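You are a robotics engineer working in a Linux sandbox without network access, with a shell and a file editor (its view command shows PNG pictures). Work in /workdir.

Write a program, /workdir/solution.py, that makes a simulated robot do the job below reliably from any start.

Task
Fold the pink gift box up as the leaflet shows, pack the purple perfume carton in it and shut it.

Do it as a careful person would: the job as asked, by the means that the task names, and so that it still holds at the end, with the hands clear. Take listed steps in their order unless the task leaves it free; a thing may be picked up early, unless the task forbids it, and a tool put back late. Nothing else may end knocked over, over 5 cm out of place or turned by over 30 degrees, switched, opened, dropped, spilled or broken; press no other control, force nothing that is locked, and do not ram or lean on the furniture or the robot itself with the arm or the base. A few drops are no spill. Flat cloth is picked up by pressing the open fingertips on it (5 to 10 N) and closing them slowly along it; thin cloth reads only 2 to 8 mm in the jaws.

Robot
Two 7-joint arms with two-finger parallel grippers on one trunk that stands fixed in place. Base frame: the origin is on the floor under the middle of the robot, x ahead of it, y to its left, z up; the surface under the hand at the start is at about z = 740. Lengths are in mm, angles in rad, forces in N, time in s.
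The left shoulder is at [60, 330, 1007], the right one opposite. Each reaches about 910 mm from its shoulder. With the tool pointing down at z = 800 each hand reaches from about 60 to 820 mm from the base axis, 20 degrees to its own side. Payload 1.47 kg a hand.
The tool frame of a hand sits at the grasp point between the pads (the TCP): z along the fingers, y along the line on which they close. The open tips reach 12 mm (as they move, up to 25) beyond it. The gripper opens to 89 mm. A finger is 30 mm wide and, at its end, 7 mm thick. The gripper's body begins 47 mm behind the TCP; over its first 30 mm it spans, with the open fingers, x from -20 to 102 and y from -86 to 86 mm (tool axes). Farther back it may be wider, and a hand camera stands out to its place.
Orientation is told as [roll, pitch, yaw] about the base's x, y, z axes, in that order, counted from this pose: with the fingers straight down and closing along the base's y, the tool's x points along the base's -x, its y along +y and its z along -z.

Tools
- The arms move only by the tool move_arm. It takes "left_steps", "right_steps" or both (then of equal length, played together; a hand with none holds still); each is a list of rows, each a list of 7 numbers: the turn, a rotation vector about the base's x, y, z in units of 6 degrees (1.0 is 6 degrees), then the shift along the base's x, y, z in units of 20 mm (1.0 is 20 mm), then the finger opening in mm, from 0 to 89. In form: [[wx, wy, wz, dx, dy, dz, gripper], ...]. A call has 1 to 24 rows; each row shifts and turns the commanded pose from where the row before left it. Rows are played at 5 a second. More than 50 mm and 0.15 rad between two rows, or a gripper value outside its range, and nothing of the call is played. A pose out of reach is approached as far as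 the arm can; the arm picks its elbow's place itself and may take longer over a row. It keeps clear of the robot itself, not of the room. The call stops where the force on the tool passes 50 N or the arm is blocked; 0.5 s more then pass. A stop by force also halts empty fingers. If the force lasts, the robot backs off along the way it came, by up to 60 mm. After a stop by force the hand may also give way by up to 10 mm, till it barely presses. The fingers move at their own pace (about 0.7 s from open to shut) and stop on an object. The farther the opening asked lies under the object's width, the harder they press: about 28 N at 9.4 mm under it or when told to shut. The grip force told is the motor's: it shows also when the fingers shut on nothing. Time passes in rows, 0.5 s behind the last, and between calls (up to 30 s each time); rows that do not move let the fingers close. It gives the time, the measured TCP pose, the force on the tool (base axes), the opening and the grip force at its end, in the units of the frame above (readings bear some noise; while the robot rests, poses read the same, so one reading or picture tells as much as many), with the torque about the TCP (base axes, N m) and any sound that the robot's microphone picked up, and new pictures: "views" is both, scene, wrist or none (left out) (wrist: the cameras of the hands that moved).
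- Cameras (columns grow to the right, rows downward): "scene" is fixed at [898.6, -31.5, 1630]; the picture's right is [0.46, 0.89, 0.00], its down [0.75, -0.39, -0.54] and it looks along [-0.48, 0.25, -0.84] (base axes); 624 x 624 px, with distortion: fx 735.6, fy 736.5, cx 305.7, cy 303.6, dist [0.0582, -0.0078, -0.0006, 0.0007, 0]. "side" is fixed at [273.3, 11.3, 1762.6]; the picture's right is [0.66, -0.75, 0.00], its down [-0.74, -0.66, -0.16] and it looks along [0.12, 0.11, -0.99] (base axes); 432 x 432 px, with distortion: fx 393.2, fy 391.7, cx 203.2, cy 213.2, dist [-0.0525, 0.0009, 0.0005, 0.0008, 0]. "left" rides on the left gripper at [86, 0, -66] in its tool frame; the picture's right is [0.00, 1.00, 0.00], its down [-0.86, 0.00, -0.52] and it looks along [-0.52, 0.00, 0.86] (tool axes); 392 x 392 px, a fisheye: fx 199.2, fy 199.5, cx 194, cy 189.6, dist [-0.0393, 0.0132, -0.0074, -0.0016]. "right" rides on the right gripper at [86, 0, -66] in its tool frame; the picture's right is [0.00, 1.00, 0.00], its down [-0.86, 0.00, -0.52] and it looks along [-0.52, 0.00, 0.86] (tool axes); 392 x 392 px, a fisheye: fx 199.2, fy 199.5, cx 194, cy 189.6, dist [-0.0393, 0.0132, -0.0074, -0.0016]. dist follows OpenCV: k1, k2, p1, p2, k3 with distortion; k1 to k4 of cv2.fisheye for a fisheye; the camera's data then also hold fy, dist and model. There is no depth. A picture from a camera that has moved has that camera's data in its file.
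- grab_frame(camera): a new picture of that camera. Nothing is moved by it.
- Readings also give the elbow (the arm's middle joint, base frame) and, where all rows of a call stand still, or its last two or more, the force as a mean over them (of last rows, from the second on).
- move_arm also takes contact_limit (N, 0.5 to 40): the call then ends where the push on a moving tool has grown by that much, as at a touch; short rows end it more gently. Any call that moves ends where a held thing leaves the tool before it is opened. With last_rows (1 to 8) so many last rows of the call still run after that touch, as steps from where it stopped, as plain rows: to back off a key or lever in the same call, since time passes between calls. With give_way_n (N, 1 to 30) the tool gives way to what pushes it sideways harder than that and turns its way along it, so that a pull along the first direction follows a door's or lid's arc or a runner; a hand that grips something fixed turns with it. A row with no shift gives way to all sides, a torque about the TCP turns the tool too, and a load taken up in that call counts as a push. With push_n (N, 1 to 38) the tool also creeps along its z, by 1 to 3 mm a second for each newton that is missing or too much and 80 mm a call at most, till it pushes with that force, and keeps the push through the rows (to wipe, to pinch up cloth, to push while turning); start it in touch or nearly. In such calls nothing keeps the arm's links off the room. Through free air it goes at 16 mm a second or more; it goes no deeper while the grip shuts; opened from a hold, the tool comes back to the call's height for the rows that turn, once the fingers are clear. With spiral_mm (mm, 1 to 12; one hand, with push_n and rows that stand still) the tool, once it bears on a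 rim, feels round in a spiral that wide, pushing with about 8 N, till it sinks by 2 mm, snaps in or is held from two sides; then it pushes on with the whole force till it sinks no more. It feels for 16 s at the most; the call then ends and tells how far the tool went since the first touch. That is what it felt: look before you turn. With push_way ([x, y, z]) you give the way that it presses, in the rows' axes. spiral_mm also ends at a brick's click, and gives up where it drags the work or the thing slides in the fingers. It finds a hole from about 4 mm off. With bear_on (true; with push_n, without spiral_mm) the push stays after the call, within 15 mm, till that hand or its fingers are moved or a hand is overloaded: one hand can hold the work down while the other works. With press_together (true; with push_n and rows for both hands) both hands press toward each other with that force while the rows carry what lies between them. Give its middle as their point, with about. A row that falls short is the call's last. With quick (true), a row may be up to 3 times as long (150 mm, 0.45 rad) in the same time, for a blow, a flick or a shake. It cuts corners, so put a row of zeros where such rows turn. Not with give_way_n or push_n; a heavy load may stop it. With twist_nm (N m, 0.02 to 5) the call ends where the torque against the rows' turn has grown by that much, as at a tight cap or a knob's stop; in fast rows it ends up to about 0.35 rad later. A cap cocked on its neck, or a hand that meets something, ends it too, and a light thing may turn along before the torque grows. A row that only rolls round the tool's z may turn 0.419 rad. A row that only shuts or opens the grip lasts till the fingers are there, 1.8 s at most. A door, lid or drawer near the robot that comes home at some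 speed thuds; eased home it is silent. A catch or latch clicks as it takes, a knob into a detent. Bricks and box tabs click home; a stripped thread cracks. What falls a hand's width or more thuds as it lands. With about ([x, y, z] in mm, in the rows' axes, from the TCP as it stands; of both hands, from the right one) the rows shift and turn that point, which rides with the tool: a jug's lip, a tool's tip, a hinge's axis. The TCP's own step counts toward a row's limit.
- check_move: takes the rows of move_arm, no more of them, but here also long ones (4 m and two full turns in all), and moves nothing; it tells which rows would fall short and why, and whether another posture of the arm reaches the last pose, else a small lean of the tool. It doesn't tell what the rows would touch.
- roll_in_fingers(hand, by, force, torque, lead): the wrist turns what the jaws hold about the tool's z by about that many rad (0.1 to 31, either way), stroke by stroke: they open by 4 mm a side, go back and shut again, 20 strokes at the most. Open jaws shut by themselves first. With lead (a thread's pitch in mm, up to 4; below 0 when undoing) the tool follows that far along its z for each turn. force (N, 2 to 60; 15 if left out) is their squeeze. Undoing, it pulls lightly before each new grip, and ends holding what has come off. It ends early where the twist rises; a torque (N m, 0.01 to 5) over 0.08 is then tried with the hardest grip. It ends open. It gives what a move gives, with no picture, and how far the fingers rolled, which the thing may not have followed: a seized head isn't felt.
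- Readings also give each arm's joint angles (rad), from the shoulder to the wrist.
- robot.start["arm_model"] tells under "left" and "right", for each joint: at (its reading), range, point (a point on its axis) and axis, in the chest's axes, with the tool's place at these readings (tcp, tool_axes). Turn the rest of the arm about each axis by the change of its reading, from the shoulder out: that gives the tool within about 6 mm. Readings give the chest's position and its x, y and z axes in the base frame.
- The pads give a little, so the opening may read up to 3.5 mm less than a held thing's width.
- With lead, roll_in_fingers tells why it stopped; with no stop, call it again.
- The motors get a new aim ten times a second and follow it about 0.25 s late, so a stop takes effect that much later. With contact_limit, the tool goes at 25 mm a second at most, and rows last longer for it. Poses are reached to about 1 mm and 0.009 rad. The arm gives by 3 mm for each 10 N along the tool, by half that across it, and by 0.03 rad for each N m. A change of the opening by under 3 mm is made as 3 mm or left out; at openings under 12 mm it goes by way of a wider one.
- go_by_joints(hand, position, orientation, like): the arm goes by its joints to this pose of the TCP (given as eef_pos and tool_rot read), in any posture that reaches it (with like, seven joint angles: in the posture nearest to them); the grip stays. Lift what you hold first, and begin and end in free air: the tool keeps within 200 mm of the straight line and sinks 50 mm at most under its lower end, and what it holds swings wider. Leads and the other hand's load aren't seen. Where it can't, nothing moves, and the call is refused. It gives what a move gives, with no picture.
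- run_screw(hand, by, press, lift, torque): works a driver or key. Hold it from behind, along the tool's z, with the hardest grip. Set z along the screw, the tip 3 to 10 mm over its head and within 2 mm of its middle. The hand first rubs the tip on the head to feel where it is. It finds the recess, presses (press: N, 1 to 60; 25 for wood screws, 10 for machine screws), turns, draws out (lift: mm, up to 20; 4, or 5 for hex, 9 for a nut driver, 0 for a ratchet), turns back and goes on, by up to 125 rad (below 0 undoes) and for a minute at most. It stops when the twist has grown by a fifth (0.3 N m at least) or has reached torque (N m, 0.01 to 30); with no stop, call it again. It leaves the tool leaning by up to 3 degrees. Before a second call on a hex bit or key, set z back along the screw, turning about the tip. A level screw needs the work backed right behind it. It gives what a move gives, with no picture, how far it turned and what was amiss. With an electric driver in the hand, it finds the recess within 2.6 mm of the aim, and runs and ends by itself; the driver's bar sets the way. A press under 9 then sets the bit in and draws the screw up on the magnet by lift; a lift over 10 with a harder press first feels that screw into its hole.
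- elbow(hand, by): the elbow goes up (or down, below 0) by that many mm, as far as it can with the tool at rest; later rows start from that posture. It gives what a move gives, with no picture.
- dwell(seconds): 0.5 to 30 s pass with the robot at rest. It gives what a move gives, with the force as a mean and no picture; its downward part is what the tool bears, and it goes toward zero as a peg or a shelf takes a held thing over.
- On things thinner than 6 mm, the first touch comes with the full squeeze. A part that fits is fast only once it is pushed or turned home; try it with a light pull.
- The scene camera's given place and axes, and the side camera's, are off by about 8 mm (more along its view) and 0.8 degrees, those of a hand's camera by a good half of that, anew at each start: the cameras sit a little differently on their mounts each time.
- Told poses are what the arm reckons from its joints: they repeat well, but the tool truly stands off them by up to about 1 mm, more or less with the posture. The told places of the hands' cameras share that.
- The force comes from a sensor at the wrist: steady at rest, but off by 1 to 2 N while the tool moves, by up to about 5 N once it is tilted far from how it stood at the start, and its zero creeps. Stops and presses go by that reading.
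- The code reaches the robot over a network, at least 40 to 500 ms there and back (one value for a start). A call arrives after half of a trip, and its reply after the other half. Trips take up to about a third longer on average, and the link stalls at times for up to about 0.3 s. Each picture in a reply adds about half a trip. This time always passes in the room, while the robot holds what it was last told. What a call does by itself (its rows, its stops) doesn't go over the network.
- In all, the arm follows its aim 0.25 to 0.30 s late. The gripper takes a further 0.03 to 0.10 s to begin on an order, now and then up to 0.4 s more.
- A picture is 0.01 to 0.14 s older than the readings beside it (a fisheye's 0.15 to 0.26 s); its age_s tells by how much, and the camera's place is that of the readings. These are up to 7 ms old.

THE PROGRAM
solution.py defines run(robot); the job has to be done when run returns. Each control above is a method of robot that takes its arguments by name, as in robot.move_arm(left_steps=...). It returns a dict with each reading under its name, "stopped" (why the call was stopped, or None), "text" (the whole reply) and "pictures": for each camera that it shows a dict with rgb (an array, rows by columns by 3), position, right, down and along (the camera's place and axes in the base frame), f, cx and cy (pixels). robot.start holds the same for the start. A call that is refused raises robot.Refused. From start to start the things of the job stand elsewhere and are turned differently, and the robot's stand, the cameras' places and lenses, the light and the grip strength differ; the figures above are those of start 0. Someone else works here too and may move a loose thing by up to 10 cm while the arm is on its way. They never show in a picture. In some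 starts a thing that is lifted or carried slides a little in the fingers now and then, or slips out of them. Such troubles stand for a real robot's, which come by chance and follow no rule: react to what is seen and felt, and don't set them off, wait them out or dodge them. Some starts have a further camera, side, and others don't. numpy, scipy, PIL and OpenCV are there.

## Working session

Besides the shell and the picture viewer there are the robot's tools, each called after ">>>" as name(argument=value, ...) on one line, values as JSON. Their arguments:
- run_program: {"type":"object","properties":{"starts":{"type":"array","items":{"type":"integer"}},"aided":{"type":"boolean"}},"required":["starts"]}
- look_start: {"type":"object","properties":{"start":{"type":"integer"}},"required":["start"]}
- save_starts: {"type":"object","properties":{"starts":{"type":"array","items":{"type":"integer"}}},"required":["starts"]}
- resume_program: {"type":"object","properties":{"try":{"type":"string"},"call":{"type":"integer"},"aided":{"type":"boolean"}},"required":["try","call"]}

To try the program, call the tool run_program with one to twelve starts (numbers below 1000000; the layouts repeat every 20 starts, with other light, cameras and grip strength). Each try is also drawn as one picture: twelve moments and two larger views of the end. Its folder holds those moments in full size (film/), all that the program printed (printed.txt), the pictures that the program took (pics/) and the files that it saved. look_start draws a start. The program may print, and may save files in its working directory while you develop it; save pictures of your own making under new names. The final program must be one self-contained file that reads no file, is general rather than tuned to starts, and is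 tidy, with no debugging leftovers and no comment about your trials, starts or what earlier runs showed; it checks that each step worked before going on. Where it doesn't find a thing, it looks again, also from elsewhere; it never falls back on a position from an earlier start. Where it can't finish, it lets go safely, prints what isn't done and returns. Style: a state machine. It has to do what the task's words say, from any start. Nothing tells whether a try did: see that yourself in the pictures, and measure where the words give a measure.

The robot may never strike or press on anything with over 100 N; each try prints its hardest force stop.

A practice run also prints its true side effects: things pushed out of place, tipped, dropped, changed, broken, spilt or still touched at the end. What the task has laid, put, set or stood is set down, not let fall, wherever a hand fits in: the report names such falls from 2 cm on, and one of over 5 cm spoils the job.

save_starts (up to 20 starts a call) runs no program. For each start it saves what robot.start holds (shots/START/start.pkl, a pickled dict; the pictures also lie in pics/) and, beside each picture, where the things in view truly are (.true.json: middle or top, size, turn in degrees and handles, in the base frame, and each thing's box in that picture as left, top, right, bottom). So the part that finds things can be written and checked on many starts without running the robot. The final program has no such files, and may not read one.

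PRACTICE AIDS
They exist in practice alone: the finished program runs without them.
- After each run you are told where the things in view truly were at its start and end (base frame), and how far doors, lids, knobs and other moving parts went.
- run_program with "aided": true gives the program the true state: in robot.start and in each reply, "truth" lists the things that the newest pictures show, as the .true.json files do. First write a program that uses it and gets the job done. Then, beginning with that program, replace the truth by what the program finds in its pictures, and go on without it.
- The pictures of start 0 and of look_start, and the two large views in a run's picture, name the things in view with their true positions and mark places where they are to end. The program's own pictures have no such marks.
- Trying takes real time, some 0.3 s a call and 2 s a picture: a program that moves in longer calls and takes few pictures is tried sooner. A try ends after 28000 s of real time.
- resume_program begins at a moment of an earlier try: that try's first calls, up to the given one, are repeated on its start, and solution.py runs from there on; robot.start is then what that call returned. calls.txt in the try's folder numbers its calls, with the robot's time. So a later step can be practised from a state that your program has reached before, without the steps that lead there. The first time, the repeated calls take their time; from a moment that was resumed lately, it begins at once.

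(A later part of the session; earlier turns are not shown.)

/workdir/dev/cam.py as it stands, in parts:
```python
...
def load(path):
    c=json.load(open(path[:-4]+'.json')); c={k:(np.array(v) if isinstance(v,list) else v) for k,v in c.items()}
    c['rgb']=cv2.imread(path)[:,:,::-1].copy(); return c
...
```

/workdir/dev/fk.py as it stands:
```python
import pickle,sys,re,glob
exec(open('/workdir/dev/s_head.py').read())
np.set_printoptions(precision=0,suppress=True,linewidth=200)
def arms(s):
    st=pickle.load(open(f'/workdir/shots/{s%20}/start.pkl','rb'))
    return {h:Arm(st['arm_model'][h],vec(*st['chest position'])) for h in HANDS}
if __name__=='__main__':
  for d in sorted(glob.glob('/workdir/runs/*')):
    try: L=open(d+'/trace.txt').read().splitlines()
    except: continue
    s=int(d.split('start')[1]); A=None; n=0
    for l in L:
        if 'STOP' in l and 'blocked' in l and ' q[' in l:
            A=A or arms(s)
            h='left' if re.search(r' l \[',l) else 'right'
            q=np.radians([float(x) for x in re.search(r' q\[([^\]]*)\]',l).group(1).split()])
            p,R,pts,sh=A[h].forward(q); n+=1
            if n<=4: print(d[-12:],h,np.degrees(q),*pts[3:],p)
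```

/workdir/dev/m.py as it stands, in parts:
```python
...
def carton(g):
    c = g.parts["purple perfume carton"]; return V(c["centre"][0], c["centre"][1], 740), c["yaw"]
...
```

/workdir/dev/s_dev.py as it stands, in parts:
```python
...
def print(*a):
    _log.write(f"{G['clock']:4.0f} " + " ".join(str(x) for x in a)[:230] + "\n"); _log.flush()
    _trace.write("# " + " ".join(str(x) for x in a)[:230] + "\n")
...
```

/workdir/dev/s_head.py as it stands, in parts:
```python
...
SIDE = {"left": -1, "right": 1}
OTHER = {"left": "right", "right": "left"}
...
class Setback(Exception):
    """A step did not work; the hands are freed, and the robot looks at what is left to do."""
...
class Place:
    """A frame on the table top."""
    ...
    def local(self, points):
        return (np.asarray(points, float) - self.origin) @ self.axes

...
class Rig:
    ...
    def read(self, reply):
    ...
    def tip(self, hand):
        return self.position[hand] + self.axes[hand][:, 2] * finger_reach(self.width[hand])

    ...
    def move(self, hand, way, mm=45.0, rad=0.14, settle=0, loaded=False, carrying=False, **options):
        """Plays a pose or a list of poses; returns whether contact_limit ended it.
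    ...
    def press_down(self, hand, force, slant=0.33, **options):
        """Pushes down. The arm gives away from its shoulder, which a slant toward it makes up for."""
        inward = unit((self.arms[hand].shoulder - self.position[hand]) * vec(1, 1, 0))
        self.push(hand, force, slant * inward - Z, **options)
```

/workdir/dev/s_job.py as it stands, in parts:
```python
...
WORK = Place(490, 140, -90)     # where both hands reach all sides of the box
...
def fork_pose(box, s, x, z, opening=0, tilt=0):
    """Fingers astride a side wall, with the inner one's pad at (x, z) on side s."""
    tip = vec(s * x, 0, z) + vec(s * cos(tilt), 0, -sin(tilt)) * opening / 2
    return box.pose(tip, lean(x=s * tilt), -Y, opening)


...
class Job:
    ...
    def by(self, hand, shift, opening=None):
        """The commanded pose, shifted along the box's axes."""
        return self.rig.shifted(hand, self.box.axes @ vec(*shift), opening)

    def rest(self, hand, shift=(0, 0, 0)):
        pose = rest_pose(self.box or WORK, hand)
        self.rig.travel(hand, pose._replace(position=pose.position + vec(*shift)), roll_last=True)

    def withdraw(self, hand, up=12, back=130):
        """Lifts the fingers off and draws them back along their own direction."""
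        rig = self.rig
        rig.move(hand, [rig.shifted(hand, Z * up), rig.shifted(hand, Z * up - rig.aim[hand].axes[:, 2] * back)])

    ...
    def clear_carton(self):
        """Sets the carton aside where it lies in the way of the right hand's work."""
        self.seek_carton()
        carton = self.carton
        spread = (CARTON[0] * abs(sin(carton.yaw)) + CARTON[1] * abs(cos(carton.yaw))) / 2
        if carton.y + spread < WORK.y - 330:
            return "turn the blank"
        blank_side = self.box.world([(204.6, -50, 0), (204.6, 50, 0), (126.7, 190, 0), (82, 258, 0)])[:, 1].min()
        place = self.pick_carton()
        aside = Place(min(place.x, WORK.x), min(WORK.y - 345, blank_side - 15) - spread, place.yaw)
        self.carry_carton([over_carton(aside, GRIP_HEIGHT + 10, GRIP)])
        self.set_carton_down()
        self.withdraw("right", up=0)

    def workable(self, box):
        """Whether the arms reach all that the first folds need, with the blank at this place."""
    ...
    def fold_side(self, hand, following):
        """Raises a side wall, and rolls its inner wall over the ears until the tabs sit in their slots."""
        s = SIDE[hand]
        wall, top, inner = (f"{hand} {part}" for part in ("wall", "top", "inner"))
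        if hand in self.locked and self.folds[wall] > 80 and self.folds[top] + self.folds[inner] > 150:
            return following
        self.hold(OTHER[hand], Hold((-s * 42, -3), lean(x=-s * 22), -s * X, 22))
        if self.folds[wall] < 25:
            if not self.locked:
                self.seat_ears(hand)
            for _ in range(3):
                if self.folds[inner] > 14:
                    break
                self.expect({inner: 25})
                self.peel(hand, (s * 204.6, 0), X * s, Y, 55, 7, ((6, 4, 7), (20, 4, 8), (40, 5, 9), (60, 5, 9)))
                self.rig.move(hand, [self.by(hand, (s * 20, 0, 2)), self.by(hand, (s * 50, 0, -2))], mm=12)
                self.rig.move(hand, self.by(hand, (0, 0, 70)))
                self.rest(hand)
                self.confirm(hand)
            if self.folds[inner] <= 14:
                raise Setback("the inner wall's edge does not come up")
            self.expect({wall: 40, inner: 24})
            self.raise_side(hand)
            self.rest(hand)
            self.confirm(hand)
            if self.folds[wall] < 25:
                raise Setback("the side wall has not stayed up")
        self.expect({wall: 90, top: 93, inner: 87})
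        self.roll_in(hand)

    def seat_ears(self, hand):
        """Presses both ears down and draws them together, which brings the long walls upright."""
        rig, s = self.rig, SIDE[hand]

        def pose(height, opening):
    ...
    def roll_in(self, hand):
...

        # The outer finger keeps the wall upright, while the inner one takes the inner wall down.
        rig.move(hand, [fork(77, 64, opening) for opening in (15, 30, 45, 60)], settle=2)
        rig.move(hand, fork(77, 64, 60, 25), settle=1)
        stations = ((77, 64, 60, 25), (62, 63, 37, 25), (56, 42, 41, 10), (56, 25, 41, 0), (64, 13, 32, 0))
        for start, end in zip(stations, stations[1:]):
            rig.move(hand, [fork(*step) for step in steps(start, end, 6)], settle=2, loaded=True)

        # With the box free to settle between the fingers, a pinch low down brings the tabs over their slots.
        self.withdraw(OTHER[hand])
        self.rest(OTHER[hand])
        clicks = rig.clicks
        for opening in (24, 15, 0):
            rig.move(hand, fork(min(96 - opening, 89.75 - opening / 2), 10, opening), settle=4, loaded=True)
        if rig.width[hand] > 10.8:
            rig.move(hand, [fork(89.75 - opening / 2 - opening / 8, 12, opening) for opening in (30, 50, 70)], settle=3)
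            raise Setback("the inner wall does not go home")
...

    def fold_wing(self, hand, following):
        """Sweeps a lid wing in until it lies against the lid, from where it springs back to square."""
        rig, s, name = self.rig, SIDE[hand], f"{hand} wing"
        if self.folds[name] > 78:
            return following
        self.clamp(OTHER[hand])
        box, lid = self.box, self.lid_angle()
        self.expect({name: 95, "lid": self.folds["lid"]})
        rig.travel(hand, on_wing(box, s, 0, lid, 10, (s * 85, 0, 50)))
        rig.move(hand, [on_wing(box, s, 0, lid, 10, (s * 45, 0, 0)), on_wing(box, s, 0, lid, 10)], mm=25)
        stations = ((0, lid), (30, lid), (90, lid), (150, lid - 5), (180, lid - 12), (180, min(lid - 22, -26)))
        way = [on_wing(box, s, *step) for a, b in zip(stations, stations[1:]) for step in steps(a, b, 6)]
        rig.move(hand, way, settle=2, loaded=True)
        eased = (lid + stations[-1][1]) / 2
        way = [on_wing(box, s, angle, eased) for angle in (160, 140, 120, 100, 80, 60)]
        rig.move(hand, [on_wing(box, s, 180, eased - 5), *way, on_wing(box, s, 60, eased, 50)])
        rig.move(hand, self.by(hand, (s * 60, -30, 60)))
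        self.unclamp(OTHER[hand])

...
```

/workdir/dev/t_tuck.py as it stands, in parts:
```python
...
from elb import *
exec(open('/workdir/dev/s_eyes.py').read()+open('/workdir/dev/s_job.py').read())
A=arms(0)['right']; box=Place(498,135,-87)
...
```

```bash
cd /workdir; cat dev/s_dev.py; cat dev/x_lift.py; cat dev/sm; cat dev/lg; cat dev/leaf.py
```

```text
# ============================================================================================== DEV HARNESS
import pickle, time, traceback, os
np.set_printoptions(precision=1, suppress=True, linewidth=200)
_log = open("log.txt", "w"); _trace = open("trace.txt", "w"); _rec = open("looks.pkl", "wb")
_t0 = time.time(); G = {"clock": 0, "calls": 0, "job": None, "state": "", "truth": {}}
def print(*a):
    _log.write(f"{G['clock']:4.0f} " + " ".join(str(x) for x in a)[:230] + "\n"); _log.flush()
    _trace.write("# " + " ".join(str(x) for x in a)[:230] + "\n")
NAME = {"front wall": "front", "back wall": "back", "lid": "lid", "tuck flap": "tuck"}
for _h in HANDS:
    NAME.update({f"{_h} {a}": f"{_h} {b}" for a, b in (("front ear", "front ear"), ("back ear", "back ear"), ("lid wing", "wing"), ("outer wall", "wall"), ("wall top", "top"), ("inner wall", "inner"))})
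SHORT = {n: (n[0].upper() + {"front ear": "fe", "back ear": "be", "wing": "w", "wall": "A", "top": "B", "inner": "C"}[n.split(" ", 1)[1]] if " " in n else n) for n in [*NAME.values(), "base"]}
def things(rep):
    t = rep.get("truth") or []
    t = t["things"] if isinstance(t, dict) and "things" in t else t
    if isinstance(t, dict): t = [x for v in t.values() for x in (v["things"] if isinstance(v, dict) else v)]
    return {x["name"].replace("pink gift box ", ""): x for x in t}
def true_box(T):
    b = T.get("pink gift box")
    if b is None: return None, {}
    folds = {NAME[n]: x["now"] for n, x in T.items() if n in NAME}
    return Place(*refine_truth(T)), {"base": float(b["tilt"]), **folds}
def refine_truth(T):
    b = T["pink gift box"]; return b["centre"][0], b["centre"][1], b["yaw"]
def show(folds, old=None):
    return " ".join(f"{SHORT[n]}={v:.0f}" for n, v in folds.items() if (abs(v) > 1.5 if old is None else abs(v - old.get(n, 0)) > 2.5))
class Spy:
    """Stands between the program and the robot, and logs."""
    def __init__(s, robot):
        s._r = robot; s.Refused = robot.Refused; s.start = dict(robot.start)
        if "arm_model" not in s.start:
            f = pickle.load(open("/workdir/shots/0/start.pkl", "rb")); s.start["arm_model"] = f["arm_model"]
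            if "left_eef_pos" not in s.start:
                s.start.update(robot.dwell(seconds=0.5))
    def __getattr__(s, name):
        f = getattr(s._r, name)
        def call(**kw):
            try: rep = f(**kw)
            except s.Refused as e: print("   REFUSED", name, str(e)[:120]); raise
            G["calls"] += 1; G["clock"] = rep.get("clock", G["clock"])
            if name == "grab_frame": G["pics"].append((rep["pictures"][kw["camera"]], things(rep)))
            job = G["job"]
            if "left_eef_pos" in rep and job is not None and name != "dwell":
                h = "left" if "left_steps" in kw or kw.get("hand") == "left" else "right"; b = job.box or WORK
                def tip(h):
                    R = Rotation.from_euler("xyz", rep[h + "_tool_rot"]).as_matrix() @ TOOL_AT_ZERO
                    return b.local(vec(*rep[h + "_eef_pos"]) + R[:, 2] * finger_reach(rep[h + "_grip_width"]))
                who = [fr.name for fr in traceback.extract_stack() if fr.name not in ("call", "<lambda>", "run", "move", "send", "states_spy")][-2:]
                _trace.write(f"c{G['calls']} {G['clock']:.1f} {'/'.join(who)} {h[0]} {tip(h)} F{vec(*rep[h + '_ft_force']) @ b.axes} w{rep[h + '_grip_width']:.1f} q{np.degrees(rep[h + '_joint angles']).round().astype(int)} | o {tip(OTHER[h])} F{vec(*rep[OTHER[h] + '_ft_force']) @ b.axes}" + (" STOP " + rep["stopped"][:90] if rep.get("stopped") else "") + "\n"); _trace.flush()
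            for l in rep.get("text", "").splitlines():
                if l.startswith("heard"): print("  ", l[:80])
            if rep.get("stopped") and "as was asked" not in rep["stopped"]: print("   stop:", rep["stopped"][:110])
            return rep
        return call
def record(kind, views, **kw):
    pickle.dump(dict(kind=kind, state=G["state"], clock=G["clock"], call=G["calls"], views=[v.raw for v in views], extra=G.get("extra"), **kw), _rec); _rec.flush()
def merged(views):
    T = {}
    for v in views: T.update(v.raw["truth"])
    return T
def spy_eyes(Real):
    class SpyEyes(Real):
        old = {}
        def views(s, hands=HANDS):
            rig = s.rig; G["pics"] = []; out = Real.views(s, hands)
            for v, (pic, T) in zip(out, G["pics"]):
                v.raw = dict(camera=v.hand, pic=pic, truth=T, position=dict(rig.position), axes=dict(rig.axes), width=dict(rig.width), joints=dict(rig.joints))
            if EXTRA: G["extra"] = {c: s.robot.grab_frame(camera=c)["pictures"][c] for c in ("scene", "side")}
            return out
        def err(s, T, b):
            tb = true_box(T)[0]
            return "" if tb is None or b is None else f" err{tb.local(b.origin)[:2]}{nearest(b.yaw - tb.yaw, 0):.1f}"
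        def find_blank(s, views, guess):
            b = Real.find_blank(s, views, guess); record("blank", views)
            print("   blank", b and f"({b.x:.0f},{b.y:.0f},{b.yaw:.0f})", s.err(merged(views), b)); return b
        def calibrate(s, views, box):
            b = Real.calibrate(s, views, box); record("calibrate", views, box=(box.x, box.y, box.yaw))
            print("   calibrate", b and f"({b.x:.0f},{b.y:.0f},{b.yaw:.0f})", s.err(merged(views), b), " ".join(f"{f / max(d, 1):.2f}" for d, f in s.counts), *s.mounts.values()); return b
        def fit_box(s, views, box, folds, before, mm):
            t = time.time(); r = Real.fit_box(s, views, box, dict(folds), dict(before), mm); t = time.time() - t; T = merged(views); b, f = r or s.last
            record("box", views, box=(box.x, box.y, box.yaw), folds=dict(folds), before=dict(before), unsure=set(before), mm=mm, truth=T, mounts=dict(s.mounts), result=r and ((b.x, b.y, b.yaw), f))
            tf = true_box(T)[1]; due, fit = s.counts.sum(0)
            bad = " ".join(f"{SHORT[n]}={f[n]:.0f}/{tf[n]:.0f}" for n in tf if abs(f[n] - tf[n]) > (4.5 if n in ("back", "lid", "base") else 12))
            print(f"   look{len(views)} c{G['calls']} {'' if r else 'NONE '}({b.x:.0f},{b.y:.0f},{b.yaw:.0f}) d{box.local(b.origin)[:2].round()} {fit}/{due}{s.err(T, b)}", show(f, s.old), ("BAD " + bad) if bad else "", f"{t:.0f}s" if t > 3 else ""); s.old = dict(f)
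            return r
        def find_carton(s, views):
            p = Real.find_carton(s, views); T = merged(views); record("carton", views, truth=T); c = T.get("purple perfume carton")
            print("   carton", p and f"({p.x:.0f},{p.y:.0f},{p.yaw:.0f})", [x[0] for x in s.counts], c and (*c["centre"], c["yaw"], c["tilt"])); return p
    return SpyEyes
def run(robot):
    global Eyes
    Eyes = spy_eyes(Eyes)
    job = G["job"] = Job(Spy(robot))
    for name, f in list(job.states.items()):
        def states_spy(name=name, f=f):
            if G["state"] != name: G["state"] = name; print(f"== {name} c{G['calls']} real {time.time() - _t0:.0f}")
            if name == STOP_AT: return "done"
            return f()
        job.states[name] = states_spy
    try:
        if RESUME: RESUME(job)
        else: job.run()
    except Exception:
        _log.write(traceback.format_exc()); _log.flush()
    _rec.close()
STOP_AT, RESUME, EXTRA = None, None, False

def RESUME(job):
    rig = job.rig; hand = "left"; s = -1
    a = rig.axes[hand][:, 0]; yaw = np.degrees(np.arctan2(a[1], a[0])) + 90
    t = rig.tip(hand) - turn(Z, yaw) @ vec(-89.7, 0.2, 0); job.box = box = Place(t[0], t[1], yaw)
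    def fork(*p): return fork_pose(box, s, *p)
    def say(n):
        G["pics"] = []; T = {}
        for c in ("right", "scene", "left"):
            r = rig.robot.grab_frame(camera=c); T.update(things(r))
        b, f = true_box(T); print(n, rig.width[hand], box.local(rig.tip(hand)), rig.force[hand] @ box.axes, box.local(b.origin), T["pink gift box"]["centre"][2], b.yaw, show(f))
    for z in (8, 6, 4, 2):
        rig.move(hand, box.pose((-89.75, 0, z), -Z, -Y, 0, floor=-5), settle=2, loaded=True); say(f"down{z}")
    rig.move(hand, box.pose((-89.75, 0, 5), -Z, -Y, 15, floor=-5), settle=3, loaded=True); say("open15")
    rig.move(hand, fork(74.75, 10, 30), settle=3); say("open")
    rig.move(hand, fork(74.75, 30, 30), settle=1); say("up30")
    rig.move(hand, fork(89.75, 22, 0), settle=4, loaded=True); say("pinch22")
    for z in (18, 14, 10):
        rig.move(hand, fork(89.75, z, 0), mm=2, settle=2, loaded=True); say(f"down{z}")
    rig.move(hand, fork(74.75, 12, 30), settle=3); say("open")
#!/bin/bash
# summary of a run number
for d in /workdir/runs/$1_start*/; do echo "## $(basename $d)"; grep -v "== \|heard\|held thing" $d/log.txt | awk '/NONE|REFUSED|: |Trace|Error/ || (/BAD/ && !/BAD lid=[^ ]* $/)' | cut -c1-${2:-150} | head -${3:-12}; done
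#!/bin/bash
for d in $(ls -d /workdir/runs/*/ | tail -${1:-1}); do echo $d; cat $d/log.txt; done
import sys,json; sys.path.insert(0,'/workdir/dev')
from fk import *
exec(open('/workdir/dev/s_eyes.py').read())
LF={int(k):v for k,v in json.load(open('/workdir/dev/leaflets.json')).items()}
def gap(P,lf):
    """distance of points from the leaflet's wedge"""
    L=Place(*lf).local(P); n=unit((0,-265,185))
    d=np.stack([(L-vec(0,-96.5,0))@n,np.abs(L[:,0])-210,L[:,2]-265],1)
    return np.where(d.max(1)<0,d.max(1),np.linalg.norm(np.maximum(d,0),axis=1))
def cloud(p,R,w):
    B=hand_blocks(max(w,0)).copy(); B[7][:,2]=np.maximum(B[7][:,2],-230)
    P=np.concatenate([(B[:,:,None]*t+B[:,None]*(1-t)).reshape(-1,3) for t in (0,0.5)])
    return P@R.T+p, np.tile(np.repeat(np.arange(9),64),2)
if __name__=='__main__':
  for d in sorted(glob.glob('/workdir/runs/'+sys.argv[1])):
    s=int(d.split('start')[1]); A=arms(s); lf=LF[int(sys.argv[3]) if len(sys.argv)>3 else s]; print(d[-11:],lf); worst={}
    for l in open(d+'/trace.txt'):
        if l.startswith('# =='): state=l[5:].split(' c')[0]
        if l[0]=='c':
            h='left' if ' l [' in l else 'right'
            q=np.radians([float(x) for x in re.search(r' q\[([^\]]*)\]',l).group(1).split()]); w=float(re.search(r' w([-\d.]+) q',l).group(1))
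            p,R,pts,sh=A[h].forward(q); P,k=cloud(p,R,w); g=gap(P,lf); g2=gap(pts[4:],lf)-50
            v=min((g.min(),k[g.argmin()]),(g2.min(),99)); key=(state,h[0],l.split()[2])
            if v[0]<worst.get(key,(float(sys.argv[2]),))[0]: worst[key]=(round(v[0]),int(v[1]),l.split()[0])
    for k,v in worst.items(): print('  ',*k,*v)
```

```bash
cd /workdir; cp dev/s_job.py dev/s_job_070.py; cp dev/s_head.py dev/s_head_070.py; cp dev/s_eyes.py dev/s_eyes_070.py
python3 - <<'E'
import re
p='/workdir/dev/s_job.py'; s=open(p).read()
old=s[s.index("        # With the box free to settle between the fingers"):s.index("    def fold_wing(")]
new='''    def lock_side(self, hand):
        """With the box free to settle between the fingers, a pinch low down brings the tabs to their slots."""
        rig = self.rig
        clicks = rig.clicks

        def astride(height, opening):
            return fork_pose(self.box, SIDE[hand], 89.75 - opening / 2, height, opening)

        for pose in (fork_pose(self.box, SIDE[hand], 72, 10, 24), astride(10, 15), astride(10, 0)):
            rig.move(hand, pose, settle=4, loaded=True)
        home = rig.width[hand] < 10.8
        if home:
            rig.press_down(hand, 22, slant=0.3)                  # the slipping pads draw the inner wall down
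        rig.move(hand, astride(8, max(15, rig.width[hand] + 5)), settle=3)
        rig.move(hand, [astride(10, opening) for opening in (30, 50, 70, 89)], settle=2)
        rig.move(hand, astride(75, 89), mm=20)
        if not home:
            raise Setback("the inner wall does not go home")

        # A press on the wall's top drives the tabs in.
        rig.move(hand, fork_pose(self.box, SIDE[hand], 88, 75), settle=4)
        if rig.width[hand] > 1.5 or rig.move(hand, self.by(hand, (0, 0, -13)), contact_limit=4):
            raise Setback("the inner wall has sprung back")
        for force in (10, 20, 28):
            rig.press_down(hand, force, slant=0.25)
        if rig.clicks > clicks or 53 < self.box.local(rig.tip(hand))[2] < 57.5:
            self.locked.add(hand)
        self.withdraw(hand, back=80)

'''
s=s.replace(old,new)
s=s.replace("""        self.roll_in(hand)

""","""        self.roll_in(hand)
        self.withdraw(OTHER[hand])
        self.rest(OTHER[hand])
        self.lock_side(hand)

""")
s=s.replace("""        self.withdraw("right", up=0)

""","""        self.withdraw("right", up=0)

""")
s=s.replace("""        if carton.y + spread < WORK.y - 330:
            return""","""        if carton.y + spread < WORK.y - 330:
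            self.rest("right")
            return""")
open(p,'w').write(s)
E
cat >> dev/s_dev.py <<'E'
def restore(job, run, call, locked=()):
    f = open(f"/workdir/runs/{run}/looks.pkl", "rb"); last = None
    while True:
        try: r = pickle.load(f)
        except EOFError: break
        if r["call"] > call: break
        if r["kind"] == "box" and r["result"]: 
            if len(r["views"]) > 1 or last is None: job.box = Place(*r["result"][0])
            last = r
    job.folds = dict(last["result"][1]); job.eyes.mounts.update(last["mounts"]); job.calibrated = True; job.locked = set(locked)
E
grep -n "roll_in" runs/068_start16/trace.txt | cut -c1-120 | head -24; grep -h "roll_in/press\|press_down/push" runs/068_start0/trace.txt | cut -c1-90 | tail -8; ls runs | tail -12
```

```text
266:c364 572.2 fold_side/roll_in l [-175.9    0.1   55.2] F[-0.6  0.3 -0.3] w0.0 q[-40   8  38 137   7  37 176] | o [43.
267:c365 574.9 fold_side/roll_in l [-107.8    0.2   70.4] F[-1.4 -0.2  0.4] w0.0 q[ 72  14 -63 133  25  42 175] | o [43.
268:c366 580.3 fold_side/roll_in l [-69.8   1.   47.3] F[0.7 0.5 4. ] w0.0 q[ 85  35 -72 128  46  49 167] | o [43.2 -2.8
269:c367 581.3 fold_side/roll_in l [-69.6   0.9  46. ] F[ 1.4 -0.2  5.8] w0.0 q[ 85  35 -72 129  46  49 166] | o [43.2 -
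270:c368 583.1 fold_side/roll_in l [-75.6  -0.3  64. ] F[-0.4 -0.2  0.3] w0.0 q[ 88  33 -76 129  43  51 167] | o [43.2 -
271:c369 585.0 fold_side/roll_in l [-106.9    0.2   63.9] F[-0.5  0.3  0.7] w60.0 q[ 86  32 -77 131  43  50 164] | o [43
272:c370 586.6 fold_side/roll_in l [-104.6    0.3   51.4] F[-0.7  0.1  1.6] w60.0 q[ 63  23 -64 133  61  54 140] | o [43
273:c371 588.8 fold_side/roll_in l [-78.7  -0.1  54.6] F[-1.9  0.   0. ] w36.8 q[ 66  22 -63 132  61  53 143] | o [43.2 
274:c372 591.0 fold_side/roll_in l [-75.8   0.4  38.6] F[0.1 0.9 1.2] w40.0 q[ 76  28 -66 131  52  47 157] | o [43.2 -2.
275:c373 593.3 fold_side/roll_in l [-76.1  -0.1  25.1] F[ 0.9 -0.9  1.2] w40.0 q[ 81  36 -67 129  48  47 165] | o [43.2 
276:c374 595.5 fold_side/roll_in l [-79.9   0.2  13.3] F[1.2 1.  1.3] w32.4 q[ 79  37 -65 129  50  46 163] | o [43.2 -2.
277:c375 597.1 roll_in/withdraw r [ 96.4 -11.8 122.8] F[0.4 0.2 0.5] w0.0 q[ 25  17  10 114  25  40 103] | o [-80.    0.
280:c378 601.4 fold_side/roll_in l [-83.8   0.3   9.6] F[-0.  -0.1 -0.1] w24.0 q[ 78  37 -65 129  50  45 162] | o [186.1
281:c379 603.0 fold_side/roll_in l [-88.8   0.4   9.6] F[ 0.1 -0.  -0.3] w14.8 q[ 78  37 -65 129  50  46 162] | o [186.1
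282:c380 604.6 fold_side/roll_in l [-89.7   0.2   9.7] F[0.9 0.4 2.5] w9.2 q[ 78  37 -65 130  50  45 162] | o [186.1 -67
283:c381 606.3 fold_side/roll_in l [-89.5  -0.    9.6] F[-0.  -0.4 -0.4] w30.0 q[ 78  37 -65 130  50  45 162] | o [186.1
284:c382 607.3 fold_side/roll_in l [-90.8  -0.   74.6] F[-0.3  0.3 -1.3] w30.4 q[ 89  33 -80 129  42  52 167] | o [186. 
285:c383 608.5 fold_side/roll_in l [-86.9   0.7  74.9] F[-0.3  0.2 -0.2] w9.2 q[ 89  33 -80 129  42  52 167] | o [186.1 
286:c384 609.6 fold_side/roll_in l [-88.   -0.6  61.3] F[-0.5  0.2 -0.1] w9.2 q[ 87  34 -77 129  43  51 166] | o [186.1 
290:c388 617.5 roll_in/withdraw l [-94.3 -17.6  84. ] F[-0.1  0.4 -0.4] w9.2 q[ 97  34 -87 132  43  54 166] | o [185.9 -
c350 678.4 press_down/push r [43.1 -3.2  8. ] F[ 2.7 -3.9 24.1] w0.0 q[ 29  35  12 109  25
c417 821.2 press_down/push l [-87.8  -0.3  56.4] F[ 0.9 -0.3 10.6] w0.0 q[ 87  33 -75 130 
c418 823.8 press_down/push l [-87.1  -0.1  55. ] F[ 1.9 -1.6 20.9] w0.0 q[ 87  33 -75 130 
c419 826.4 press_down/push l [-87.1  -0.   54.8] F[ 1.3 -3.1 29.9] w0.0 q[ 87  33 -75 130 
c432 849.9 press_down/push l [-42.1  -3.7   7.8] F[-0.2 -3.  23.8] w0.0 q[  2  16  11 136 
c496 986.9 press_down/push r [87.8 -0.9 56.4] F[ 0.2 -1.1 10. ] w0.0 q[  33   31    8  100
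c497 989.5 press_down/push r [86.5 -1.1 55.1] F[ 1.6 -2.6 21.1] w0.0 q[  33   31    8  101
c498 992.1 press_down/push r [86.5 -1.  54.9] F[ 2.2 -4.1 29.2] w0.0 q[  33   31    8  101
067_start9
068_start0
068_start12
068_start15
068_start16
068_start17
068_start19
068_start2
068_start6
068_start8
069_start16
070_start16
```

```bash
cd /workdir; python3 - <<'E'
p='/workdir/dev/s_job.py'; s=open(p).read()
s=s.replace('''        if rig.width[hand] > 1.5 or rig.move(hand, self.by(hand, (0, 0, -13)), contact_limit=4):
            raise Setback("the inner wall has sprung back")
''','''        caught = rig.width[hand] > 1.5
        if rig.move(hand, self.by(hand, (0, 0, -60 if caught else -13)), contact_limit=4) or caught:
            raise Setback("the inner wall has sprung back")
''')
open(p,'w').write(s)
E
dev/build s_eyes.py '
STOP_AT="fold the right side"
def RESUME(job):
    restore(job,"068_start16",377); job.expect({"left wall":90,"left top":93,"left inner":87})
    pd=job.rig.press_down; n=[0]
    def skip(*a,**k):
        n[0]+=1
        if n[0]>1: pd(*a,**k)
    job.rig.press_down=skip
    try: job.lock_side("left")
    except Setback as e: print("setback",e); job.free_hands()
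    print(job.locked); job.take_stock(); job.run("fold the left side")
'
```

```text
(no output)
```

>>> resume_program(try="070_start16", call=377, aided=true)

```text
start 16: the program ran to its end; ended at 993 s after 211 calls; force stops 0; side effects: none; picture: runs/071_start16/film.png
truly, at the start (base frame, mm): pink gift box middle [376.0, 27.0, 741.0], turned -46.0 degrees; purple perfume carton middle [387.0, -323.0, 758.0], turned 102.0 degrees; pink gift box inside top [379.0, 30.0, 743.0], turned -46.0 degrees; pink gift box lid middle [492.0, 138.0, 741.0], turned to -0.0 degrees (shut 90.0, open 0.0); pink gift box left lid wing middle [422.0, 211.0, 741.0], turned to 0.0 degrees (shut 90.0, open 0.0); pink gift box back wall middle [435.0, 83.0, 741.0], turned to -0.0 degrees (shut 90.0, open 0.0); pink gift box left back ear middle [355.0, 164.0, 741.0], turned to 0.0 degrees (shut 90.0, open 0.0); pink gift box tuck flap middle [546.0, 190.0, 741.0], turned to -0.0 degrees (shut 90.0, open 0.0); pink gift box left outer wall middle [293.0, 114.0, 741.0], turned to -0.0 degrees (shut 90.0, open 0.0); pink gift box right lid wing middle [562.0, 65.0, 741.0], turned to 0.0 degrees (shut 90.0, open 0.0); pink gift box left wall top middle [273.0, 136.0, 741.0], turned to 0.0 degrees (shut 90.0, open 0.0); pink gift box right back ear middle [512.0, 0.0, 741.0], turned to 0.0 degrees (shut 90.0, open 0.0); pink gift box left inner wall middle [252.0, 157.0, 741.0], turned to 0.0 degrees (shut 90.0, open 0.0); pink gift box right inner wall middle [500.0, -102.0, 741.0], turned to 0.0 degrees (shut 90.0, open 0.0); pink gift box right outer wall middle [459.0, -59.0, 741.0], turned to -0.0 degrees (shut 90.0, open 0.0); pink gift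 box front wall middle [318.0, -28.0, 741.0], turned to 0.0 degrees (shut 90.0, open 0.0)
truly, at the end (base frame, mm): pink gift box middle [503.0, 121.0, 741.0], turned -84.0 degrees; purple perfume carton middle [387.0, -323.0, 758.0], turned 102.0 degrees; pink gift box inside top [507.0, 122.0, 743.0], turned -84.0 degrees; pink gift box left lid wing middle [554.0, 228.0, 848.0], turned to -1.1 degrees (shut 90.0, open 0.0); pink gift box tuck flap middle [569.0, 128.0, 922.0], turned to 0.1 degrees (shut 90.0, open 0.0); pink gift box left inner wall middle [492.0, 230.0, 804.0], turned to 79.0 degrees (shut 90.0, open 0.0); pink gift box lid middle [564.0, 128.0, 847.0], turned to -0.2 degrees (shut 90.0, open 0.0); pink gift box left wall top middle [490.0, 249.0, 785.0], turned to 14.8 degrees (shut 90.0, open 0.0); pink gift box left front ear middle [462.0, 209.0, 768.0], turned to 85.5 degrees (shut 90.0, open 0.0); pink gift box left back ear middle [526.0, 216.0, 768.0], turned to 84.7 degrees (shut 90.0, open 0.0); pink gift box left outer wall middle [492.0, 231.0, 762.0], turned to 50.3 degrees (shut 90.0, open 0.0); pink gift box back wall middle [559.0, 127.0, 768.0], turned to 86.4 degrees (shut 90.0, open 0.0); pink gift box front wall middle [448.0, 116.0, 768.0], turned to 86.2 degrees (shut 90.0, open 0.0); pink gift box right lid wing middle [574.0, 27.0, 848.0], turned to 0.1 degrees (shut 90.0, open 0.0); pink gift box right front ear middle [480.0, 27.0, 768.0], turned to 84.6 degrees (shut 90.0, open 0.0); pink gift box right back ear middle [545.0, 33.0, 768.0], turned to 83.5 degrees (shut 90.0, open 0.0)
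truly, parts that move: pink gift box lid turns from 90 (shut) to 0 (open) degrees: -0 at the start, -8.2 to 12.1 on the way, -0.2 at the end; pink gift box left lid wing turns from 90 (shut) to 0 (open) degrees: 0 at the start, -4.6 to 0.3 on the way, -1.1 at the end; pink gift box back wall turns from 90 (shut) to 0 (open) degrees: -0 at the start, -0 to 158.7 on the way, 86.4 at the end; pink gift box left back ear turns from 90 (shut) to 0 (open) degrees: 0 at the start, -45.7 to 162 on the way, 84.7 at the end; pink gift box tuck flap turns from 90 (shut) to 0 (open) degrees: -0 at the start, -1.6 to 1.2 on the way, 0.1 at the end; pink gift box left outer wall turns from 90 (shut) to 0 (open) degrees: -0 at the start, -0 to 90.8 on the way, 50.3 at the end; pink gift box right lid wing turns from 90 (shut) to 0 (open) degrees: 0 at the start, 0 to 0.1 on the way, 0.1 at the end; pink gift box left wall top turns from 90 (shut) to 0 (open) degrees: 0 at the start, -20.4 to 92 on the way, 14.8 at the end
```

```bash
cd /workdir; dev/lg 1; grep "lock_side\|press_down" $(ls -d runs/*/ | tail -1)trace.txt | cut -c1-85 | head -30
```

```text
/workdir/runs/071_start16/
 621 {'left'}
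 628    look2 c18 (500,142,-86) d[-5. -1.] 268/339 err[ 0.3 -0.4]0.5 front=86 back=84 Lfe=84 Lbe=85 LA=39 LB=93 LC=87 Rfe=85 Rbe=85 RC=-4 BAD LC=87/60 LB=93/44 
 628 == fold the left side c18 real 1222
 640    look1 c25 (500,142,-85) d[-0.  0.] 87/118 err[ 0.1 -0.4]0.5  BAD LC=87/60 
 708    look2 c63 (497,147,-85) d[-5. -2.] 257/311 err[ 1.4 -0.1]0.7 LA=43 BAD LB=93/22 
 720    look1 c69 (497,147,-85) d[-0. -0.] 94/113 err[ 1.  -0.2]0.8   
 770 fold the left side: the inner wall does not go home
 781    look2 c103 (501,141,-83) d[6. 4.] 243/272 err[1.  0.3]0.2 LA=49 LB=0 BAD LC=87/22 LB=0/55 
 793    look1 c109 (501,141,-83) d[-0.  0.] 79/86 err[0.6 0.4]0.2  BAD LC=86/22 
 839 fold the left side: the inner wall does not go home
 851    look2 c139 (504,128,-83) d[13.  1.] 256/283 err[-0.   0.1]-0.1 LA=45 BAD LC=87/72 LB=0/15 
 862    look1 c145 (504,128,-83) d[-0.  0.] 79/91 err[0.6 0.1]-0.0  BAD LC=86/72 
 918 fold the left side: the inner wall does not go home
 930    look2 c179 (501,132,-84) d[-4. -2.] 246/296 err[ 0.8 -0.7]-0.2 LA=49 LB=93 BAD LC=87/36 LB=93/56 
 941    look1 c185 (501,132,-84) d[-0. -0.] 73/105 err[ 0.5 -0.7]-0.1  BAD LC=87/36 
 989 fold the left side: the inner wall does not go home
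 993 Not done: fold the left side, fold the right side, fold the right wing, fold the left wing, fold the tuck flap, pack the carton, shut the lid.
c1 601.5 RESUME/lock_side l [-83.7  -0.1  10.5] F[0.2 0.9 0.6] w24.0 q[ 79  37 -65 13
c2 603.1 RESUME/lock_side l [-90.3  -0.    9.9] F[ 0.1 -0.2 -0.4] w14.4 q[ 78  37 -65
c3 605.1 RESUME/lock_side l [-90.3   0.1  10. ] F[ 0.3 -0.9  1.8] w9.2 q[ 78  36 -65 
c4 606.6 RESUME/lock_side l [-90.2   0.1   7.8] F[ 0.2 -0.3  0.7] w15.6 q[ 78  37 -65
c5 608.4 RESUME/lock_side l [-90.   -0.    9.9] F[-0.1  0.4  0.4] w88.8 q[ 76  38 -63
c6 609.8 RESUME/lock_side l [-88.9  -0.2  74.9] F[ 0.3 -0.  -0.6] w88.8 q[ 87  32 -76
c7 611.5 RESUME/lock_side l [-88.1   0.2  74.8] F[ 0.   0.3 -0.6] w0.0 q[ 89  32 -80 
c8 612.6 RESUME/lock_side l [-88.9   0.1  62.1] F[ 0.1 -0.   0.4] w0.0 q[ 87  33 -77 
c9 614.8 press_down/push l [-87.7  -0.6  58.2] F[ 0.6 -1.6 10.9] w0.0 q[ 87  33 -76 1
c10 617.0 press_down/push l [-87.7  -0.8  57.4] F[ 2.  -2.9 21.8] w0.0 q[ 87  33 -76 
c11 619.3 press_down/push l [-87.6  -0.8  56.5] F[ 2.7 -5.3 28.6] w0.0 q[ 87  33 -76 
c12 620.5 lock_side/withdraw l [-90.5  -5.4 135.5] F[-0.5  0.4  0. ] w0.0 q[ 99  37 -
c23 639.4 press_down/push r [42.8 -4.   8.1] F[ 2.2 -3.6 24.3] w0.0 q[ 29  36  12 108
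c42 676.4 fold_side/lock_side l [-84.6  -0.2   9.6] F[-0.3 -0.3 -0.1] w25.2 q[ 79  36
c43 678.0 fold_side/lock_side l [-90.    0.2  10.1] F[ 0.2 -0.1 -0.6] w18.8 q[ 79  36
c44 680.3 fold_side/lock_side l [-89.6   0.7   9.3] F[-0.5  0.1  0. ] w9.2 q[ 78  36 
c45 682.5 press_down/push l [-90.   -0.5   3.2] F[ 0.6 -2.1 20.7] w9.2 q[ 78  37 -64 
c46 684.0 fold_side/lock_side l [-89.7  -0.8   2.2] F[0.9 0.6 9.8] w15.2 q[ 77  37 -6
c47 685.0 lock_side/arrive l [-89.7  -0.7   2.2] F[0.9 0.7 9.5] w15.2 q[ 77  37 -64 1
c48 686.8 fold_side/lock_side l [-91.5  -3.    5.1] F[0.3 0.4 0.6] w88.8 q[ 76  38 -6
c49 687.7 lock_side/arrive l [-91.4  -3.    5.1] F[0.1 0.2 0.2] w88.8 q[ 76  38 -62 1
c50 689.1 fold_side/lock_side l [-89.9  -0.8  74.9] F[-0.2 -0.1  0.1] w88.8 q[ 87  31
c51 690.7 fold_side/lock_side l [-88.3   0.1  75.3] F[-0.4 -0.4 -0.2] w0.0 q[ 90  32 
c52 691.9 fold_side/lock_side l [-87.7   0.   61.8] F[ 0.1 -0.2 -0.3] w0.0 q[ 88  33 
c53 694.1 press_down/push l [-87.2  -0.5  56.5] F[ 0.9 -1.5 11.6] w0.0 q[ 87  34 -76 
c54 696.3 press_down/push l [-87.1  -0.5  56.2] F[ 2.1 -1.8 20.1] w0.0 q[ 87  33 -76 
c55 698.6 press_down/push l [-87.   -0.5  56. ] F[ 1.4 -6.1 29.9] w0.0 q[ 87  33 -76 
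c56 699.8 lock_side/withdraw l [-90.3  -5.3 133.9] F[-0.1 -0.2 -0.1] w0.0 q[ 99  37 -
c67 718.5 press_down/push r [42.5 -2.8  8.1] F[ 1.5 -3.1 25.1] w0.0 q[ 30  36  12 107
c87 755.5 fold_side/lock_side l [-76.2   3.1  18.1] F[ 3.5 -2.8 19.1] w41.6 q[ 79  35
```

```bash
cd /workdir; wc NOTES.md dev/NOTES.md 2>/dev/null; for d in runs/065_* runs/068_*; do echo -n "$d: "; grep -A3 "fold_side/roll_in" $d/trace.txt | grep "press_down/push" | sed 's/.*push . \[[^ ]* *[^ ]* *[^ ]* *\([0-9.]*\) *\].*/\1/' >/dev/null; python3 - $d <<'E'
import sys,re
L=open(sys.argv[1]+'/trace.txt').read().splitlines(); out=[]; on=False
for l in L:
    if 'roll_in' in l and 'withdraw' not in l:
        on=True
        m=re.search(r' w([\d.]+) ',l); w=float(m.group(1)); z=float(re.search(r'\[([^\]]*)\]',l).group(1).split()[2])
        if z<12 and w<12: out.append(f'| w{w}')
    elif on and 'press_down' in l: out.append(re.search(r'\[([^\]]*)\]',l).group(1).split()[2])
    elif on and 'click' in l: out.append('K'*l.count('click'))
    elif '== ' in l or 'look' in l: on=False
print(*out)
E
done
```

```text
  52 1632 9327 NOTES.md
  52 1632 9327 total
runs/065_start0: 
runs/065_start1: | w9.2 56.8 KK 55.7 55.2 | w9.2 56.5 KK 55.7 55.3
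runs/065_start10: 
runs/065_start11: | w9.2 56.2 KK 55.3 54.8 | w9.2 KK 56.7 55.6 55.4
runs/065_start13: | w9.2 56.5 KK 55.5 55.1 56. KK 55. 54.9
runs/065_start2: | w9.1 56.1 KK 55. 54.7 | w9.1 56.5 KK 55.1 55.
runs/065_start3: | w9.2 56.5 KK 55.6 55.3 | w9.2 KK 56.2 55.2 54.9
runs/065_start4: | w9.2 56.3 KK 55. 54.8 | w9.2 55.9 KK 54.6 54.5
runs/065_start5: | w9.2 56.1 KK 55. 54.6 56.8 KK 55.6 55.4
runs/065_start6: 
runs/065_start8: 
runs/065_start9: | w9.2 56.5 KK 55.1 54.7 | w9.2 55.7 KK 54.6 54.3
runs/068_start0: | w9.3 56.4 KK 55. 54.8 | w9.3 56.4 KK 55.1 54.9
runs/068_start12: | w9.2 56.1 KK 54.8 54.7 | w9.2 56.2 KK 55.4 55.
runs/068_start15: | w9.3 56.3 KK 55.2 54.9 | w9.3 57.7 KK 56.7 56.5
runs/068_start16: | w9.2 28.4 5.3 4.9
runs/068_start17: | w9.2 56.1 KK 55. 54.9 | w9.2 55.7 KK 54.9 54.6
runs/068_start19: | w9.2 56.3 KK 54.9 54.7 | w9.2 56.4 KK 55.2 55.
runs/068_start2: | w9.1 56.3 KK 55.4 55. | w9.1 56.3 KK 55.4 55.2
runs/068_start6: | w9.1 56.1 KK 55.1 54.7 | w9.1 56.3 KK 55. 54.8
runs/068_start8: | w9.2 56.3 KK 55.2 55. | w9.2 56.4 KK 55.1 54.8
```

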